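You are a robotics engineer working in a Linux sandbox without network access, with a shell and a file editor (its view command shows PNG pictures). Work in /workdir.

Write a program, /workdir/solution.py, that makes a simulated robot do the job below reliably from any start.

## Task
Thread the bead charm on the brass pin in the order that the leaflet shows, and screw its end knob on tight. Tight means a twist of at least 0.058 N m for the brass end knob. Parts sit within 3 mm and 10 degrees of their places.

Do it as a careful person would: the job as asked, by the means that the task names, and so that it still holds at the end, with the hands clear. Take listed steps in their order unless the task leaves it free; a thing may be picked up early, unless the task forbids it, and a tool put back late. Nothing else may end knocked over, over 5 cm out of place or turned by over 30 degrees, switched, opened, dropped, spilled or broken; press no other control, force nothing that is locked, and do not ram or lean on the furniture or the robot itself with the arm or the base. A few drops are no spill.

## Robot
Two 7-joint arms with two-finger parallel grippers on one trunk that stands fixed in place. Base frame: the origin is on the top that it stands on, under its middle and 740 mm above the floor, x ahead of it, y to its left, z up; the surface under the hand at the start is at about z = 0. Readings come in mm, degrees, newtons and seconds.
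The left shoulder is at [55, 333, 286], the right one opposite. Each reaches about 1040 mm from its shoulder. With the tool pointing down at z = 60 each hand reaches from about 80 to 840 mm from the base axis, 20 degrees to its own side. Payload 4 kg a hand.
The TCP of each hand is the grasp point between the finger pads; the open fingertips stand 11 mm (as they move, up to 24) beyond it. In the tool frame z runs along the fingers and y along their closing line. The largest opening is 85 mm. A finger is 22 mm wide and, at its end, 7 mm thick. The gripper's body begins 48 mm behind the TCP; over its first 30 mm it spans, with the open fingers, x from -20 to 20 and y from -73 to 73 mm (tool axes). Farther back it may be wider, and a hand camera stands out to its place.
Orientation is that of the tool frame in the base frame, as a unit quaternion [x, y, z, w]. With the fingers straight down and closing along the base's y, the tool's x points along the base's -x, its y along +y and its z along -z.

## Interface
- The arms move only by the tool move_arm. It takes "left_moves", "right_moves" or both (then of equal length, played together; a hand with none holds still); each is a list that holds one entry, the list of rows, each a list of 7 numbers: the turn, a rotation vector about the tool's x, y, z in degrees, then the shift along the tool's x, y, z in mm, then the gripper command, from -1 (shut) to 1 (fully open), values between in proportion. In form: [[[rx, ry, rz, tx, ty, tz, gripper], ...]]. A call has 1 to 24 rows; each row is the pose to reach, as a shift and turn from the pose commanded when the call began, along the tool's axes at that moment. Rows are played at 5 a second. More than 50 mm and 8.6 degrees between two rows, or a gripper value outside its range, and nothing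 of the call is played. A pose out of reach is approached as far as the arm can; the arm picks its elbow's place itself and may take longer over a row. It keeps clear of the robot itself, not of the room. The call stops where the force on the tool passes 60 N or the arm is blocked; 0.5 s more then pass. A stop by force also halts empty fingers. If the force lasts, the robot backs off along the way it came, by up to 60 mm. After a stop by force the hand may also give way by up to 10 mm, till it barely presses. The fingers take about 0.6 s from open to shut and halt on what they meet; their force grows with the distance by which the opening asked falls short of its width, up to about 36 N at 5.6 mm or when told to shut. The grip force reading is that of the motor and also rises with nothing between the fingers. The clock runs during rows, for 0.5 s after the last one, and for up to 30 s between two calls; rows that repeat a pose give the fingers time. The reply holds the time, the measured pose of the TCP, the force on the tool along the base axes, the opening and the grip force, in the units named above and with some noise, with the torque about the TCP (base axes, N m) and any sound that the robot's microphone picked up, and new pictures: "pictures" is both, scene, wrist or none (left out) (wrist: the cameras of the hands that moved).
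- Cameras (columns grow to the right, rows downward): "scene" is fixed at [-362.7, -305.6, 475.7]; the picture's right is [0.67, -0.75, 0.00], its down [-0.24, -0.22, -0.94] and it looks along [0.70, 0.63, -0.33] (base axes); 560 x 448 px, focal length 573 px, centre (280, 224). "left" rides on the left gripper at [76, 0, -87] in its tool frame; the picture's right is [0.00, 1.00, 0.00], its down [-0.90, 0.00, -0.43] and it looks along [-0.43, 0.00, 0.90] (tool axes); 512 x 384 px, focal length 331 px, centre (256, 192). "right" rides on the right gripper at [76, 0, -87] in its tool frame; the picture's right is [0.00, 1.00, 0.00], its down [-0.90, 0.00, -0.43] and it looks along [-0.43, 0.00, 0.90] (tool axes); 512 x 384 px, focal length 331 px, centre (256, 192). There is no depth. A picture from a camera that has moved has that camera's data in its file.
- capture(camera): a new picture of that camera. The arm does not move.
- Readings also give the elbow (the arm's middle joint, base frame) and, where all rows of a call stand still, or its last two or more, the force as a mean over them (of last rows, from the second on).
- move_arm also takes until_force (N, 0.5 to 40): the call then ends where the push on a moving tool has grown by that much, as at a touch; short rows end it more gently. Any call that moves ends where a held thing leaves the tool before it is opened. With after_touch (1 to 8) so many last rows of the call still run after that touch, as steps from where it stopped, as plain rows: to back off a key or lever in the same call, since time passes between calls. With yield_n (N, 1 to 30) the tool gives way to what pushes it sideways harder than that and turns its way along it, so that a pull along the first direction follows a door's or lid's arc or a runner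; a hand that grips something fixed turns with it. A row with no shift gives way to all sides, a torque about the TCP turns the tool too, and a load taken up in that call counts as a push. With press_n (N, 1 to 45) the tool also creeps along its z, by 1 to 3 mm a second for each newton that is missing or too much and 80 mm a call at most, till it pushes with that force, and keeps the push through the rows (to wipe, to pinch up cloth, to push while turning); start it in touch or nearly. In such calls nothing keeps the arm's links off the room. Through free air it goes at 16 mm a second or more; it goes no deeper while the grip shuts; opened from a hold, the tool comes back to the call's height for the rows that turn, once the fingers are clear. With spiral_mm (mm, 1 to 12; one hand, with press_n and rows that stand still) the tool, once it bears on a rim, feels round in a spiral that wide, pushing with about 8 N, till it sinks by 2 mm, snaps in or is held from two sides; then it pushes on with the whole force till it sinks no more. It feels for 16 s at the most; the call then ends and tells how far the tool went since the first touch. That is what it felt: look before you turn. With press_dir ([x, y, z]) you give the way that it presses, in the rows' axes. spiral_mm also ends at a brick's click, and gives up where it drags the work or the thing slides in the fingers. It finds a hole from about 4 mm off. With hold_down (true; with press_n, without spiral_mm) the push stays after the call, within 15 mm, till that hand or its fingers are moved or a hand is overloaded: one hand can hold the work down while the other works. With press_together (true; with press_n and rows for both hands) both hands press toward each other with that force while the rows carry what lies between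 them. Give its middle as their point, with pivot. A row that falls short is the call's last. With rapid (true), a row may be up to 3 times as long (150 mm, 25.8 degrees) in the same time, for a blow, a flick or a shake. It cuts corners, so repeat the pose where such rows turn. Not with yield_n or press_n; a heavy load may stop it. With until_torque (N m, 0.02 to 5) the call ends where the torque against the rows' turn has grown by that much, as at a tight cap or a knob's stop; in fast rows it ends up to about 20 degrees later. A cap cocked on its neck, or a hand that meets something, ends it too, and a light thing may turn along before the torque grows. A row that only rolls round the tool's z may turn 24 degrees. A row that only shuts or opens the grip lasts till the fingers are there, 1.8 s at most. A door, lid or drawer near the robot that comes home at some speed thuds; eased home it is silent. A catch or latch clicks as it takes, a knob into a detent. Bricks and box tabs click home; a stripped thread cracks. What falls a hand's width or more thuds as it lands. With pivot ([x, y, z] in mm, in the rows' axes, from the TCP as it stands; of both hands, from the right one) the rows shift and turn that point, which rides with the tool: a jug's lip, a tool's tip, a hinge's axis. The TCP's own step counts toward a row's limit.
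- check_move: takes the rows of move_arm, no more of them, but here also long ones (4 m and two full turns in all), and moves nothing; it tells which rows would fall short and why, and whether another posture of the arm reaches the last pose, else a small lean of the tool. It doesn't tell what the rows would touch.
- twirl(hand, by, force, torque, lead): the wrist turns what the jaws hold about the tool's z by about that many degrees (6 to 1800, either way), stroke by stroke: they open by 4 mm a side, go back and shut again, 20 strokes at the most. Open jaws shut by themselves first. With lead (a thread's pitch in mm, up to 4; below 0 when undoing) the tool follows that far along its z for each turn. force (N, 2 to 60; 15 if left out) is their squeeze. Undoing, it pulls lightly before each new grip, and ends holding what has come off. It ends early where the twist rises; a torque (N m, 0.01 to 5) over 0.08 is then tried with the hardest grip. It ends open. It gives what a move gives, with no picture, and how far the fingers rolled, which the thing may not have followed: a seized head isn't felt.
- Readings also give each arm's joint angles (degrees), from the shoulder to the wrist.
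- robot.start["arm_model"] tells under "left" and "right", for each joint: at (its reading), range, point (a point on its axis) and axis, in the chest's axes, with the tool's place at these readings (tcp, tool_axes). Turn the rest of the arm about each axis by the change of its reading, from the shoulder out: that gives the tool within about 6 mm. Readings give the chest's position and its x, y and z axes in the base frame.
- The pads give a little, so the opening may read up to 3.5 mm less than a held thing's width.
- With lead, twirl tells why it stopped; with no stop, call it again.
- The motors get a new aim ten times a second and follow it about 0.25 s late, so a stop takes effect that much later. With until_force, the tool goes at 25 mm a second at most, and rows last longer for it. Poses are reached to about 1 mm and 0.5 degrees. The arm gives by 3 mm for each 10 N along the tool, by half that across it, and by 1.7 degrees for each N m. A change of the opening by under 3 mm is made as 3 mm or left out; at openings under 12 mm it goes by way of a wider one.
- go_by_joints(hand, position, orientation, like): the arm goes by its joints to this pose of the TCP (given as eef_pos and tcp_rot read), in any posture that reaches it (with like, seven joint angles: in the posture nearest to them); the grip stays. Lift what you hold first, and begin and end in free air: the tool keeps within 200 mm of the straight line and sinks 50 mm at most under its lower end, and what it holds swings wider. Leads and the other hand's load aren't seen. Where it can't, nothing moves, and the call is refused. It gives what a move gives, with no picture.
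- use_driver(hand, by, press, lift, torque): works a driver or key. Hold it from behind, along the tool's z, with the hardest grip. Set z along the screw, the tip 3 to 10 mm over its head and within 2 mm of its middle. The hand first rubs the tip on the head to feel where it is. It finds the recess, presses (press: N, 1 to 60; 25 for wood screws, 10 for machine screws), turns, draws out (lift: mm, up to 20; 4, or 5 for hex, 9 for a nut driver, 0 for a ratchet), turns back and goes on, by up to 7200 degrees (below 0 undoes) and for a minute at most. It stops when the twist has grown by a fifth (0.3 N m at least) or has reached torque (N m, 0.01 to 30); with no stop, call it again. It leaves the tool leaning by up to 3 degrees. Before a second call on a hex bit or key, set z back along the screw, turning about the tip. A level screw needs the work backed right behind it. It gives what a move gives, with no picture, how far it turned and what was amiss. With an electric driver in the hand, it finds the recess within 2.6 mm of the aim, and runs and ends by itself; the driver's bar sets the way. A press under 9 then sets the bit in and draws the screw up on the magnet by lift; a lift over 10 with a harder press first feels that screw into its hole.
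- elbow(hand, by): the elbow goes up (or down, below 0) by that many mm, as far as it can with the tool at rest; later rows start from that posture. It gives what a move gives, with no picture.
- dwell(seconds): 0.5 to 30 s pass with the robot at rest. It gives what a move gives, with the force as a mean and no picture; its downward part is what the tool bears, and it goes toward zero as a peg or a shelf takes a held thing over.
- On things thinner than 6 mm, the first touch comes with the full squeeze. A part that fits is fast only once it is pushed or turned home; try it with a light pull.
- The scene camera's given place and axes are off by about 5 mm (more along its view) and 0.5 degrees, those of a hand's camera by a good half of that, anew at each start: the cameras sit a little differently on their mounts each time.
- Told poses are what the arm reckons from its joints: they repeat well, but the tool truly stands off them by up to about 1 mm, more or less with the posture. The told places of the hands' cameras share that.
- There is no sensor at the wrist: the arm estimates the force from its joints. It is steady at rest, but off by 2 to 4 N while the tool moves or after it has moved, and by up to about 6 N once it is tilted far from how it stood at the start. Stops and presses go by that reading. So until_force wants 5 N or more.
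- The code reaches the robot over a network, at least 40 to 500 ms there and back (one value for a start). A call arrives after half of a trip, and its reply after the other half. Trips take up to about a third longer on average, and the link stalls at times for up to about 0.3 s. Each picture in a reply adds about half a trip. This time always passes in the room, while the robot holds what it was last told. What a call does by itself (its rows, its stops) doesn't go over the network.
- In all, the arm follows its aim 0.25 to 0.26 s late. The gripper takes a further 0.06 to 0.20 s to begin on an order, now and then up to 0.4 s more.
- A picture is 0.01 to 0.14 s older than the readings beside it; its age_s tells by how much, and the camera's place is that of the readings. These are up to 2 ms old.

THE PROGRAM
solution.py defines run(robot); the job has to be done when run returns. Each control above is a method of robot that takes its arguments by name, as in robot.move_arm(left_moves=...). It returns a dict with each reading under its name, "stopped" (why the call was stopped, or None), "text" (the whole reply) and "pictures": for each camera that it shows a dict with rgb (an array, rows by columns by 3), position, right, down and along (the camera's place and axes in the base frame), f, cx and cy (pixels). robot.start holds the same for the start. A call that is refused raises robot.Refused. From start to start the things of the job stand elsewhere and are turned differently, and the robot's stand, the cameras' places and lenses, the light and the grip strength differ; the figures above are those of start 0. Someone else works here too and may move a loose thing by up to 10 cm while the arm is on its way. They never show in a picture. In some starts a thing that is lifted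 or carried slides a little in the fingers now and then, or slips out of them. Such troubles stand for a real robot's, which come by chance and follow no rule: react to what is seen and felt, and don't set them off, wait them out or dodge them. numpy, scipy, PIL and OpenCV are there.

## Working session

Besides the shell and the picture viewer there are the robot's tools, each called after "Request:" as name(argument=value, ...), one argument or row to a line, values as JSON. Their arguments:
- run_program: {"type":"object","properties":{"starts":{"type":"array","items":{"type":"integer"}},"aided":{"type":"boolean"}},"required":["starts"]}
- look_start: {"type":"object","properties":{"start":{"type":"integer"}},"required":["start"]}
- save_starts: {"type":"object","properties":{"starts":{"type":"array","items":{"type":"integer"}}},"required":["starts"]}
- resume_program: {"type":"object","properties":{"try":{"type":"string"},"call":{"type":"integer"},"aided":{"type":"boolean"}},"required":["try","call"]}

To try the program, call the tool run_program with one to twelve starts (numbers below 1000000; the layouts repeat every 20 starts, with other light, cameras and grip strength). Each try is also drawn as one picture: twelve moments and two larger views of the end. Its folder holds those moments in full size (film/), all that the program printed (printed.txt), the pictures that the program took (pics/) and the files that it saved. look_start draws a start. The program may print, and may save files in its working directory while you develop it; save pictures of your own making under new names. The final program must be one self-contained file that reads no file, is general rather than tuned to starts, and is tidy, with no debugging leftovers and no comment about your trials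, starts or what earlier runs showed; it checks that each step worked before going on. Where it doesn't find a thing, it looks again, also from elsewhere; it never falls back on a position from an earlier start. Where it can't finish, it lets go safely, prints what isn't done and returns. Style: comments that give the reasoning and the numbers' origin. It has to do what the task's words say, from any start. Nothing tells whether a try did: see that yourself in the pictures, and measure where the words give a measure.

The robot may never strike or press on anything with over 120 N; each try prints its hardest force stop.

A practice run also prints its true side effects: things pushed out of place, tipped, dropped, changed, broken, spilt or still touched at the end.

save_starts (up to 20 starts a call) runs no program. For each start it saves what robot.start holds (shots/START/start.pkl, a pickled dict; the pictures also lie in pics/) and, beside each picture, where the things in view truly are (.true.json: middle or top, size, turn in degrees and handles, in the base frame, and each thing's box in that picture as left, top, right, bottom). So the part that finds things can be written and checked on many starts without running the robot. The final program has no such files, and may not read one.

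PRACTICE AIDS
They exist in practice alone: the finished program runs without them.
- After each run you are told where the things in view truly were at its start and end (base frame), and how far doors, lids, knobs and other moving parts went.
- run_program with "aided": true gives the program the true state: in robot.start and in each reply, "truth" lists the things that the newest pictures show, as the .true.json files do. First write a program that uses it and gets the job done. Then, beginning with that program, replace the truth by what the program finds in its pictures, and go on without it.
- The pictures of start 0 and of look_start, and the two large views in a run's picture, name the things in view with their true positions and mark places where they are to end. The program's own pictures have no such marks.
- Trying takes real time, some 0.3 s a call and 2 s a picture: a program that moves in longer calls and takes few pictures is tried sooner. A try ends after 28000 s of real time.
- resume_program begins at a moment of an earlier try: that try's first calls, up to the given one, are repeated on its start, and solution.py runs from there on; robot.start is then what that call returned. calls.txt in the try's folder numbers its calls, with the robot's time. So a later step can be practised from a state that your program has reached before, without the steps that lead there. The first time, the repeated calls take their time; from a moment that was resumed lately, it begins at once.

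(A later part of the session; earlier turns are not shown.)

Request:
run_program(
  starts=[3000,3001,3002,3003,3004,3005,3006,3007,3008,3009],
)

```text
start 3000: the program ran to its end; ended at 644 s after 256 calls; force stops 0; side effects: none; picture: runs/038_start3000/film.png
truly, at the start (base frame, mm): large turquoise bead middle [187.0, 131.0, 8.0], turned 49.0 degrees; large china bead middle [322.0, 401.0, 10.0], turned 69.0 degrees; large agate bead middle [473.0, 78.0, 11.0], turned 89.0 degrees; large walnut bead middle [264.0, 217.0, 9.0], turned 175.0 degrees; large jade bead middle [260.0, 174.0, 10.0], turned 163.0 degrees; large amber bead middle [193.0, 242.0, 9.0], turned -79.0 degrees; large obsidian bead middle [220.0, 369.0, 7.0], turned -82.0 degrees; brass end knob middle [472.0, 113.0, 8.0], turned 148.0 degrees; large glass bead middle [278.0, 292.0, 21.0], turned -90.0 degrees; bead board middle [330.0, 48.0, 8.0], turned -90.0 degrees; large quartz bead middle [278.0, 74.0, 21.0], turned -90.0 degrees; brass bead pin middle [320.0, 183.0, 86.0], turned -90.0 degrees; bead board middle [330.0, 318.0, 8.0], turned -90.0 degrees; large amethyst bead middle [382.0, 344.0, 19.0], turned -90.0 degrees; bobbin spindle middle [315.0, -186.0, 47.0], turned -90.0 degrees; leaflet middle [613.0, 145.0, 133.0], turned -93.0 degrees
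truly, at the end (base frame, mm): large turquoise bead middle [320.0, 183.0, 37.0], turned -138.0 degrees; large china bead middle [320.0, 183.0, 55.0], turned -122.0 degrees; large agate bead middle [320.0, 182.0, 76.0], turned 86.0 degrees; large walnut bead middle [319.0, 182.0, 95.0], turned 167.0 degrees; large jade bead middle [320.0, 183.0, 114.0], turned 24.0 degrees; large amber bead middle [320.0, 183.0, 132.0], turned 99.0 degrees; large obsidian bead middle [320.0, 183.0, 149.0], turned 36.0 degrees; brass end knob middle [320.0, 183.0, 165.0], turned 99.0 degrees; leaflet middle [613.0, 145.0, 133.0], turned -93.0 degrees; brass bead pin middle [320.0, 183.0, 86.0], turned -90.0 degrees; large amethyst bead middle [382.0, 344.0, 19.0], turned -90.0 degrees; bobbin spindle middle [315.0, -186.0, 47.0], turned -90.0 degrees; bead board middle [330.0, 318.0, 8.0], turned -90.0 degrees; large glass bead middle [278.0, 292.0, 21.0], turned -90.0 degrees; spooler parts board middle [355.0, -232.0, 12.0], turned -90.0 degrees; large quartz bead middle [278.0, 74.0, 21.0], turned -90.0 degrees
The leaflet shows: turquoise bead, china bead, agate bead, walnut bead, jade bead, amber bead, obsidian bead, end knob
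The charm is threaded and its knob is tight.

start 3001: the program ran to its end; ended at 808 s after 324 calls; force stops 0; side effects: none; picture: runs/038_start3001/film.png
truly, at the start (base frame, mm): large turquoise bead middle [278.0, 126.0, 19.0], turned 140.0 degrees; large china bead middle [315.0, 451.0, 10.0], turned -76.0 degrees; large agate bead middle [476.0, 147.0, 11.0], turned 32.0 degrees; large walnut bead middle [333.0, 405.0, 21.0], turned 50.0 degrees; large jade bead middle [414.0, 184.0, 10.0], turned 85.0 degrees; large amber bead middle [230.0, 234.0, 9.0], turned 179.0 degrees; large obsidian bead middle [300.0, 297.0, 7.0], turned 150.0 degrees; brass end knob middle [433.0, 113.0, 8.0], turned 41.0 degrees; brass bead pin middle [320.0, 233.0, 86.0], turned -90.0 degrees; bead board middle [275.0, 66.0, 8.0], turned -59.0 degrees; large quartz bead middle [217.0, 61.0, 21.0], turned -59.0 degrees; large amethyst bead middle [382.0, 394.0, 19.0], turned -90.0 degrees; bobbin spindle middle [315.0, -136.0, 47.0], turned -90.0 degrees; large glass bead middle [278.0, 342.0, 21.0], turned -90.0 degrees; bead board middle [330.0, 368.0, 8.0], turned -90.0 degrees; crank handle middle [315.0, -182.0, 40.0], turned -90.0 degrees
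truly, at the end (base frame, mm): large turquoise bead middle [320.0, 233.0, 37.0], turned -71.0 degrees; large china bead middle [319.0, 233.0, 55.0], turned 100.0 degrees; large agate bead middle [320.0, 233.0, 76.0], turned 63.0 degrees; large walnut bead middle [321.0, 233.0, 95.0], turned -136.0 degrees; large jade bead middle [320.0, 232.0, 114.0], turned 85.0 degrees; large amber bead middle [320.0, 232.0, 132.0], turned 20.0 degrees; large obsidian bead middle [320.0, 232.0, 149.0], turned 154.0 degrees; brass end knob middle [320.0, 233.0, 165.0], turned 92.0 degrees; brass bead pin middle [320.0, 233.0, 86.0], turned -88.0 degrees; leaflet middle [628.0, 242.0, 133.0], turned -90.0 degrees; crank handle middle [315.0, -182.0, 40.0], turned -90.0 degrees; drive wheel middle [421.0, -182.0, 26.0], turned -90.0 degrees; bare white bobbin middle [315.0, -228.0, 33.0], turned -90.0 degrees; bobbin spindle middle [315.0, -136.0, 47.0], turned -90.0 degrees; spooler parts board middle [355.0, -182.0, 12.0], turned -90.0 degrees; large amethyst bead middle [382.0, 394.0, 19.0], turned -90.0 degrees
The leaflet shows: turquoise bead, china bead, agate bead, walnut bead, jade bead, amber bead, obsidian bead, end knob
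end knob: the left arm did not get through: stopped in row 8 (left hand): the held thing left the tool; the commanded pose is now the measured one
The charm is threaded and its knob is tight.

start 3002: the program ran to its end; ended at 817 s after 297 calls; force stops 0; side effects: none; picture: runs/038_start3002/film.png
truly, at the start (base frame, mm): large turquoise bead middle [276.0, 244.0, 8.0], turned -21.0 degrees; large china bead middle [450.0, 200.0, 10.0], turned -78.0 degrees; large agate bead middle [194.0, 55.0, 11.0], turned 86.0 degrees; large walnut bead middle [404.0, 212.0, 9.0], turned 120.0 degrees; large jade bead middle [314.0, 371.0, 21.0], turned 88.0 degrees; large amber bead middle [345.0, 346.0, 9.0], turned -30.0 degrees; large obsidian bead middle [287.0, 169.0, 7.0], turned -31.0 degrees; brass end knob middle [434.0, 376.0, 8.0], turned 155.0 degrees; large quartz bead middle [278.0, 124.0, 21.0], turned -90.0 degrees; bead board middle [330.0, 98.0, 8.0], turned -90.0 degrees; brass bead pin middle [320.0, 233.0, 86.0], turned -90.0 degrees; large amethyst bead middle [319.0, 409.0, 19.0], turned -106.0 degrees; bobbin spindle middle [315.0, -136.0, 47.0], turned -90.0 degrees; leaflet middle [602.0, 215.0, 133.0], turned -95.0 degrees; crank handle middle [315.0, -182.0, 40.0], turned -90.0 degrees; bead board middle [262.0, 399.0, 8.0], turned -106.0 degrees
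truly, at the end (base frame, mm): large turquoise bead middle [320.0, 233.0, 37.0], turned 99.0 degrees; large china bead middle [320.0, 234.0, 55.0], turned -88.0 degrees; large agate bead middle [320.0, 233.0, 76.0], turned -173.0 degrees; large walnut bead middle [320.0, 233.0, 95.0], turned 98.0 degrees; large jade bead middle [320.0, 233.0, 114.0], turned 98.0 degrees; large amber bead middle [320.0, 233.0, 132.0], turned -100.0 degrees; large obsidian bead middle [320.0, 233.0, 149.0], turned 172.0 degrees; brass end knob middle [320.0, 233.0, 165.0], turned 106.0 degrees; leaflet middle [602.0, 215.0, 133.0], turned -95.0 degrees; brass bead pin middle [320.0, 233.0, 86.0], turned -90.0 degrees; drive wheel middle [421.0, -182.0, 26.0], turned -90.0 degrees; bead board middle [330.0, 98.0, 8.0], turned -90.0 degrees; large quartz bead middle [278.0, 124.0, 21.0], turned -90.0 degrees; bobbin spindle middle [315.0, -136.0, 47.0], turned -90.0 degrees; spooler parts board middle [355.0, -182.0, 12.0], turned -90.0 degrees; large amethyst bead middle [319.0, 409.0, 19.0], turned -106.0 degrees
The leaflet shows: turquoise bead, china bead, agate bead, walnut bead, jade bead, amber bead, obsidian bead, end knob
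agate bead: the left arm did not get through: stopped in row 9 (left hand): the held thing left the tool; the commanded pose is now the measured one
The charm is threaded and its knob is tight.

start 3003: the program ran to its end; ended at 642 s after 240 calls; force stops 0; side effects: none; picture: runs/038_start3003/film.png
truly, at the start (base frame, mm): large turquoise bead middle [326.0, 62.0, 19.0], turned -174.0 degrees; large china bead middle [375.0, 341.0, 21.0], turned -177.0 degrees; large agate bead middle [202.0, 104.0, 11.0], turned 72.0 degrees; large walnut bead middle [258.0, 436.0, 9.0], turned 1.0 degrees; large jade bead middle [465.0, 162.0, 10.0], turned 147.0 degrees; large amber bead middle [365.0, 239.0, 9.0], turned -19.0 degrees; large obsidian bead middle [467.0, 325.0, 7.0], turned -106.0 degrees; brass end knob middle [195.0, 200.0, 8.0], turned -154.0 degrees; bobbin spindle middle [315.0, -136.0, 47.0], turned -90.0 degrees; bead board middle [339.0, 75.0, 8.0], turned -92.0 degrees; large quartz bead middle [288.0, 103.0, 21.0], turned -92.0 degrees; crank handle middle [315.0, -182.0, 40.0], turned -90.0 degrees; brass bead pin middle [320.0, 233.0, 86.0], turned -90.0 degrees; drive wheel middle [421.0, -182.0, 26.0], turned -90.0 degrees; large glass bead middle [258.0, 334.0, 21.0], turned -87.0 degrees; spooler parts board middle [355.0, -182.0, 12.0], turned -90.0 degrees
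truly, at the end (base frame, mm): large turquoise bead middle [321.0, 233.0, 37.0], turned -25.0 degrees; large china bead middle [320.0, 233.0, 55.0], turned -104.0 degrees; large agate bead middle [320.0, 233.0, 76.0], turned 82.0 degrees; large walnut bead middle [320.0, 233.0, 95.0], turned 153.0 degrees; large jade bead middle [320.0, 232.0, 114.0], turned 148.0 degrees; large amber bead middle [320.0, 233.0, 132.0], turned 71.0 degrees; large obsidian bead middle [320.0, 233.0, 149.0], turned -105.0 degrees; brass end knob middle [320.0, 233.0, 165.0], turned -97.0 degrees; leaflet middle [617.0, 155.0, 133.0], turned -89.0 degrees; brass bead pin middle [320.0, 233.0, 86.0], turned -89.0 degrees; drive wheel middle [421.0, -182.0, 26.0], turned -90.0 degrees; large quartz bead middle [288.0, 103.0, 21.0], turned -92.0 degrees; bead board middle [339.0, 75.0, 8.0], turned -92.0 degrees; spooler parts board middle [355.0, -182.0, 12.0], turned -90.0 degrees; large amethyst bead middle [360.0, 391.0, 19.0], turned -87.0 degrees; large glass bead middle [258.0, 334.0, 21.0], turned -87.0 degrees
The leaflet shows: turquoise bead, china bead, agate bead, walnut bead, jade bead, amber bead, obsidian bead, end knob
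The charm is threaded and its knob is tight.

start 3004: the program ran to its end; ended at 687 s after 278 calls; force stops 0; side effects: none; picture: runs/038_start3004/film.png
truly, at the start (base frame, mm): large turquoise bead middle [222.0, -30.0, 8.0], turned 31.0 degrees; large china bead middle [397.0, 195.0, 10.0], turned 41.0 degrees; large agate bead middle [266.0, 414.0, 11.0], turned -52.0 degrees; large walnut bead middle [335.0, 205.0, 9.0], turned -54.0 degrees; large jade bead middle [295.0, 243.0, 10.0], turned -125.0 degrees; large amber bead middle [292.0, 123.0, 9.0], turned 31.0 degrees; large obsidian bead middle [407.0, 349.0, 7.0], turned 28.0 degrees; brass end knob middle [237.0, -71.0, 8.0], turned -167.0 degrees; leaflet middle [535.0, 174.0, 133.0], turned -90.0 degrees; brass bead pin middle [270.0, 183.0, 86.0], turned -90.0 degrees; bead board middle [252.0, 60.0, 8.0], turned -92.0 degrees; large quartz bead middle [201.0, 87.0, 21.0], turned -92.0 degrees; bobbin spindle middle [265.0, -186.0, 47.0], turned -90.0 degrees; large amethyst bead middle [291.0, 347.0, 19.0], turned -74.0 degrees; bead board middle [248.0, 308.0, 8.0], turned -74.0 degrees; large glass bead middle [205.0, 269.0, 21.0], turned -74.0 degrees
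truly, at the end (base frame, mm): large turquoise bead middle [270.0, 183.0, 37.0], turned -165.0 degrees; large china bead middle [270.0, 183.0, 55.0], turned 49.0 degrees; large agate bead middle [270.0, 183.0, 76.0], turned 107.0 degrees; large walnut bead middle [270.0, 183.0, 95.0], turned -11.0 degrees; large jade bead middle [270.0, 182.0, 114.0], turned -99.0 degrees; large amber bead middle [270.0, 183.0, 132.0], turned -157.0 degrees; large obsidian bead middle [270.0, 183.0, 149.0], turned 86.0 degrees; brass end knob middle [270.0, 183.0, 165.0], turned 159.0 degrees; leaflet middle [535.0, 174.0, 133.0], turned -90.0 degrees; brass bead pin middle [270.0, 183.0, 86.0], turned -90.0 degrees; drive wheel middle [371.0, -232.0, 26.0], turned -90.0 degrees; crank handle middle [265.0, -232.0, 40.0], turned -90.0 degrees; bobbin spindle middle [265.0, -186.0, 47.0], turned -90.0 degrees; bare white bobbin middle [265.0, -278.0, 33.0], turned -90.0 degrees; large amethyst bead middle [291.0, 347.0, 19.0], turned -74.0 degrees; spooler parts board middle [305.0, -232.0, 12.0], turned -90.0 degrees
The leaflet shows: turquoise bead, china bead, agate bead, walnut bead, jade bead, amber bead, obsidian bead, end knob
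jade bead: the fingers met something on the way down
The charm is threaded and its knob is tight.

start 3005: the program ran to its end; ended at 658 s after 266 calls; force stops 0; side effects: none; picture: runs/038_start3005/film.png
truly, at the start (base frame, mm): large turquoise bead middle [212.0, 161.0, 8.0], turned 125.0 degrees; large china bead middle [395.0, 599.0, 10.0], turned 152.0 degrees; large agate bead middle [272.0, 437.0, 11.0], turned 133.0 degrees; large walnut bead middle [206.0, 256.0, 9.0], turned 150.0 degrees; large jade bead middle [229.0, 622.0, 10.0], turned 122.0 degrees; large amber bead middle [194.0, 336.0, 9.0], turned -141.0 degrees; large obsidian bead middle [436.0, 253.0, 18.0], turned 60.0 degrees; leaflet middle [590.0, 394.0, 133.0], turned -91.0 degrees; crank handle middle [315.0, -32.0, 40.0], turned -90.0 degrees; bobbin spindle middle [315.0, 14.0, 47.0], turned -90.0 degrees; large amethyst bead middle [382.0, 544.0, 19.0], turned -90.0 degrees; drive wheel middle [421.0, -32.0, 26.0], turned -90.0 degrees; bare white bobbin middle [315.0, -78.0, 33.0], turned -90.0 degrees; spooler parts board middle [355.0, -32.0, 12.0], turned -90.0 degrees; brass bead pin middle [320.0, 383.0, 86.0], turned -90.0 degrees; bead board middle [330.0, 518.0, 8.0], turned -90.0 degrees
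truly, at the end (base frame, mm): large turquoise bead middle [320.0, 384.0, 37.0], turned -60.0 degrees; large china bead middle [321.0, 383.0, 55.0], turned -40.0 degrees; large agate bead middle [320.0, 384.0, 76.0], turned 131.0 degrees; large walnut bead middle [320.0, 384.0, 95.0], turned -98.0 degrees; large jade bead middle [321.0, 383.0, 114.0], turned -64.0 degrees; large amber bead middle [321.0, 383.0, 132.0], turned -31.0 degrees; large obsidian bead middle [321.0, 383.0, 149.0], turned 112.0 degrees; brass end knob middle [320.0, 383.0, 165.0], turned -36.0 degrees; bead board middle [362.0, 244.0, 8.0], turned -63.0 degrees; large quartz bead middle [304.0, 244.0, 21.0], turned -63.0 degrees; leaflet middle [590.0, 394.0, 133.0], turned -91.0 degrees; leaflet middle [619.0, -287.0, 133.0], turned -90.0 degrees; brass bead pin middle [320.0, 383.0, 86.0], turned -89.0 degrees; bobbin spindle middle [315.0, 14.0, 47.0], turned -90.0 degrees; bare white bobbin middle [315.0, -78.0, 33.0], turned -90.0 degrees; drive wheel middle [421.0, -32.0, 26.0], turned -90.0 degrees
The leaflet shows: turquoise bead, china bead, agate bead, walnut bead, jade bead, amber bead, obsidian bead, end knob
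The charm is threaded and its knob is tight.

start 3006: the program ran to its end; ended at 683 s after 265 calls; force stops 0; side effects: none; picture: runs/038_start3006/film.png
truly, at the start (base frame, mm): large turquoise bead middle [186.0, 305.0, 8.0], turned -14.0 degrees; large china bead middle [242.0, 354.0, 10.0], turned -146.0 degrees; large agate bead middle [175.0, 431.0, 11.0], turned -81.0 degrees; large walnut bead middle [323.0, 497.0, 9.0], turned 135.0 degrees; large jade bead middle [342.0, 233.0, 10.0], turned 82.0 degrees; large amber bead middle [401.0, 113.0, 9.0], turned 146.0 degrees; large obsidian bead middle [305.0, 244.0, 7.0], turned -177.0 degrees; brass end knob middle [429.0, 292.0, 8.0], turned 99.0 degrees; leaflet middle [565.0, 270.0, 133.0], turned -93.0 degrees; bead board middle [280.0, 148.0, 8.0], turned -90.0 degrees; large amethyst bead middle [332.0, 444.0, 19.0], turned -90.0 degrees; brass bead pin middle [270.0, 283.0, 86.0], turned -90.0 degrees; drive wheel middle [371.0, -132.0, 26.0], turned -90.0 degrees; large quartz bead middle [228.0, 174.0, 21.0], turned -90.0 degrees; bead board middle [280.0, 418.0, 8.0], turned -90.0 degrees; large glass bead middle [228.0, 392.0, 21.0], turned -90.0 degrees
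truly, at the end (base frame, mm): large turquoise bead middle [270.0, 283.0, 37.0], turned 149.0 degrees; large china bead middle [270.0, 283.0, 55.0], turned -126.0 degrees; large agate bead middle [270.0, 283.0, 76.0], turned 0.0 degrees; large walnut bead middle [270.0, 283.0, 95.0], turned -59.0 degrees; large jade bead middle [270.0, 283.0, 114.0], turned -138.0 degrees; large amber bead middle [270.0, 283.0, 132.0], turned 150.0 degrees; large obsidian bead middle [270.0, 283.0, 149.0], turned -86.0 degrees; brass end knob middle [270.0, 283.0, 165.0], turned 69.0 degrees; leaflet middle [565.0, 270.0, 133.0], turned -93.0 degrees; brass bead pin middle [270.0, 283.0, 86.0], turned -89.0 degrees; bead board middle [280.0, 148.0, 8.0], turned -90.0 degrees; leaflet middle [569.0, -387.0, 133.0], turned -90.0 degrees; drive wheel middle [371.0, -132.0, 26.0], turned -90.0 degrees; large quartz bead middle [228.0, 174.0, 21.0], turned -90.0 degrees; spooler parts board middle [305.0, -132.0, 12.0], turned -90.0 degrees; bobbin spindle middle [265.0, -86.0, 47.0], turned -90.0 degrees
The leaflet shows: turquoise bead, china bead, agate bead, walnut bead, jade bead, amber bead, obsidian bead, end knob
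The charm is threaded and its knob is tight.

start 3007: the program ran to its end; ended at 645 s after 229 calls; force stops 0; side effects: none; picture: runs/038_start3007/film.png
truly, at the start (base frame, mm): large turquoise bead middle [339.0, -23.0, 8.0], turned 139.0 degrees; large china bead middle [444.0, 178.0, 10.0], turned 78.0 degrees; large agate bead middle [186.0, 264.0, 11.0], turned -123.0 degrees; large walnut bead middle [227.0, 319.0, 9.0], turned -153.0 degrees; large jade bead middle [222.0, 72.0, 10.0], turned -63.0 degrees; large amber bead middle [466.0, 69.0, 9.0], turned -99.0 degrees; large obsidian bead middle [368.0, 218.0, 7.0], turned 174.0 degrees; brass end knob middle [194.0, -24.0, 8.0], turned -50.0 degrees; brass bead pin middle [320.0, 183.0, 86.0], turned -90.0 degrees; large glass bead middle [278.0, 292.0, 21.0], turned -90.0 degrees; large quartz bead middle [301.0, 82.0, 21.0], turned -92.0 degrees; bead board middle [352.0, 54.0, 8.0], turned -92.0 degrees; bobbin spindle middle [315.0, -186.0, 47.0], turned -90.0 degrees; bead board middle [330.0, 318.0, 8.0], turned -90.0 degrees; large amethyst bead middle [382.0, 344.0, 19.0], turned -90.0 degrees; crank handle middle [315.0, -232.0, 40.0], turned -90.0 degrees
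truly, at the end (base frame, mm): large turquoise bead middle [320.0, 183.0, 37.0], turned -45.0 degrees; large china bead middle [320.0, 182.0, 55.0], turned 81.0 degrees; large agate bead middle [320.0, 183.0, 76.0], turned -7.0 degrees; large walnut bead middle [320.0, 183.0, 95.0], turned -60.0 degrees; large jade bead middle [320.0, 182.0, 114.0], turned -60.0 degrees; large amber bead middle [320.0, 182.0, 132.0], turned -47.0 degrees; large obsidian bead middle [320.0, 182.0, 149.0], turned -96.0 degrees; brass end knob middle [320.0, 183.0, 165.0], turned -65.0 degrees; leaflet middle [622.0, 180.0, 133.0], turned -92.0 degrees; brass bead pin middle [320.0, 183.0, 86.0], turned -88.0 degrees; drive wheel middle [421.0, -232.0, 26.0], turned -90.0 degrees; large amethyst bead middle [382.0, 344.0, 19.0], turned -90.0 degrees; bobbin spindle middle [315.0, -186.0, 47.0], turned -90.0 degrees; large quartz bead middle [301.0, 82.0, 21.0], turned -92.0 degrees; bead board middle [352.0, 54.0, 8.0], turned -92.0 degrees; bead board middle [330.0, 318.0, 8.0], turned -90.0 degrees
The leaflet shows: turquoise bead, china bead, agate bead, walnut bead, jade bead, amber bead, obsidian bead, end knob
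The charm is threaded and its knob is tight.

start 3008: the program ran to its end; ended at 577 s after 230 calls; force stops 0; side effects: none; picture: runs/038_start3008/film.png
truly, at the start (base frame, mm): large turquoise bead middle [409.0, 267.0, 8.0], turned 16.0 degrees; large china bead middle [268.0, 483.0, 21.0], turned -55.0 degrees; large agate bead middle [437.0, 130.0, 11.0], turned 158.0 degrees; large walnut bead middle [471.0, 313.0, 9.0], turned 93.0 degrees; large jade bead middle [461.0, 260.0, 10.0], turned 97.0 degrees; large amber bead middle [230.0, 103.0, 9.0], turned 136.0 degrees; large obsidian bead middle [207.0, 368.0, 7.0], turned -35.0 degrees; brass end knob middle [456.0, 389.0, 8.0], turned 45.0 degrees; bobbin spindle middle [315.0, -86.0, 47.0], turned -90.0 degrees; crank handle middle [315.0, -132.0, 40.0], turned -90.0 degrees; drive wheel middle [421.0, -132.0, 26.0], turned -90.0 degrees; axle thumb nut middle [258.0, -84.0, 19.0], turned -90.0 degrees; spooler parts board middle [355.0, -132.0, 12.0], turned -90.0 degrees; bare white bobbin middle [315.0, -178.0, 33.0], turned -90.0 degrees; bead board middle [330.0, 148.0, 8.0], turned -90.0 degrees; large quartz bead middle [278.0, 174.0, 21.0], turned -90.0 degrees
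truly, at the end (base frame, mm): large turquoise bead middle [320.0, 283.0, 37.0], turned -164.0 degrees; large china bead middle [320.0, 283.0, 55.0], turned 107.0 degrees; large agate bead middle [320.0, 283.0, 76.0], turned -136.0 degrees; large walnut bead middle [320.0, 282.0, 95.0], turned 97.0 degrees; large jade bead middle [320.0, 282.0, 114.0], turned 97.0 degrees; large amber bead middle [320.0, 282.0, 132.0], turned -133.0 degrees; large obsidian bead middle [320.0, 282.0, 149.0], turned 16.0 degrees; brass end knob middle [320.0, 283.0, 165.0], turned 6.0 degrees; leaflet middle [627.0, 252.0, 133.0], turned -90.0 degrees; brass bead pin middle [320.0, 283.0, 86.0], turned -89.0 degrees; bead board middle [330.0, 148.0, 8.0], turned -90.0 degrees; large quartz bead middle [278.0, 174.0, 21.0], turned -90.0 degrees; drive wheel middle [421.0, -132.0, 26.0], turned -90.0 degrees; bobbin spindle middle [315.0, -86.0, 47.0], turned -90.0 degrees; spooler parts board middle [355.0, -132.0, 12.0], turned -90.0 degrees; leaflet middle [619.0, -387.0, 133.0], turned -90.0 degrees
The leaflet shows: turquoise bead, china bead, agate bead, walnut bead, jade bead, amber bead, obsidian bead, end knob
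The charm is threaded and its knob is tight.

start 3009: the program ran to its end; ended at 635 s after 230 calls; force stops 0; side effects: none; picture: runs/038_start3009/film.png
truly, at the start (base frame, mm): large turquoise bead middle [332.0, 113.0, 8.0], turned -179.0 degrees; large china bead middle [441.0, 188.0, 10.0], turned -75.0 degrees; large agate bead middle [357.0, 397.0, 11.0], turned 110.0 degrees; large walnut bead middle [458.0, 50.0, 9.0], turned -8.0 degrees; large jade bead middle [216.0, 121.0, 10.0], turned -112.0 degrees; large amber bead middle [449.0, 253.0, 9.0], turned -10.0 degrees; large obsidian bead middle [378.0, 123.0, 7.0], turned 63.0 degrees; brass end knob middle [402.0, 211.0, 8.0], turned -99.0 degrees; brass bead pin middle [320.0, 183.0, 86.0], turned -90.0 degrees; large quartz bead middle [278.0, 74.0, 21.0], turned -90.0 degrees; bead board middle [330.0, 48.0, 8.0], turned -90.0 degrees; leaflet middle [591.0, 167.0, 133.0], turned -90.0 degrees; large glass bead middle [278.0, 292.0, 21.0], turned -90.0 degrees; bobbin spindle middle [315.0, -186.0, 47.0], turned -90.0 degrees; large amethyst bead middle [382.0, 344.0, 19.0], turned -90.0 degrees; bead board middle [330.0, 318.0, 8.0], turned -90.0 degrees
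truly, at the end (base frame, mm): large turquoise bead middle [320.0, 182.0, 37.0], turned 2.0 degrees; large china bead middle [320.0, 183.0, 55.0], turned -80.0 degrees; large agate bead middle [321.0, 183.0, 76.0], turned -67.0 degrees; large walnut bead middle [320.0, 183.0, 95.0], turned 28.0 degrees; large jade bead middle [321.0, 182.0, 114.0], turned -116.0 degrees; large amber bead middle [321.0, 183.0, 132.0], turned -12.0 degrees; large obsidian bead middle [321.0, 183.0, 149.0], turned 74.0 degrees; brass end knob middle [320.0, 183.0, 165.0], turned -131.0 degrees; leaflet middle [591.0, 167.0, 133.0], turned -90.0 degrees; brass bead pin middle [320.0, 183.0, 86.0], turned -90.0 degrees; drive wheel middle [421.0, -232.0, 26.0], turned -90.0 degrees; large amethyst bead middle [382.0, 344.0, 19.0], turned -90.0 degrees; bead board middle [330.0, 318.0, 8.0], turned -90.0 degrees; large glass bead middle [278.0, 292.0, 21.0], turned -90.0 degrees; spooler parts board middle [355.0, -232.0, 12.0], turned -90.0 degrees; large quartz bead middle [278.0, 74.0, 21.0], turned -90.0 degrees
The leaflet shows: turquoise bead, china bead, agate bead, walnut bead, jade bead, amber bead, obsidian bead, end knob
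The charm is threaded and its knob is tight.
```

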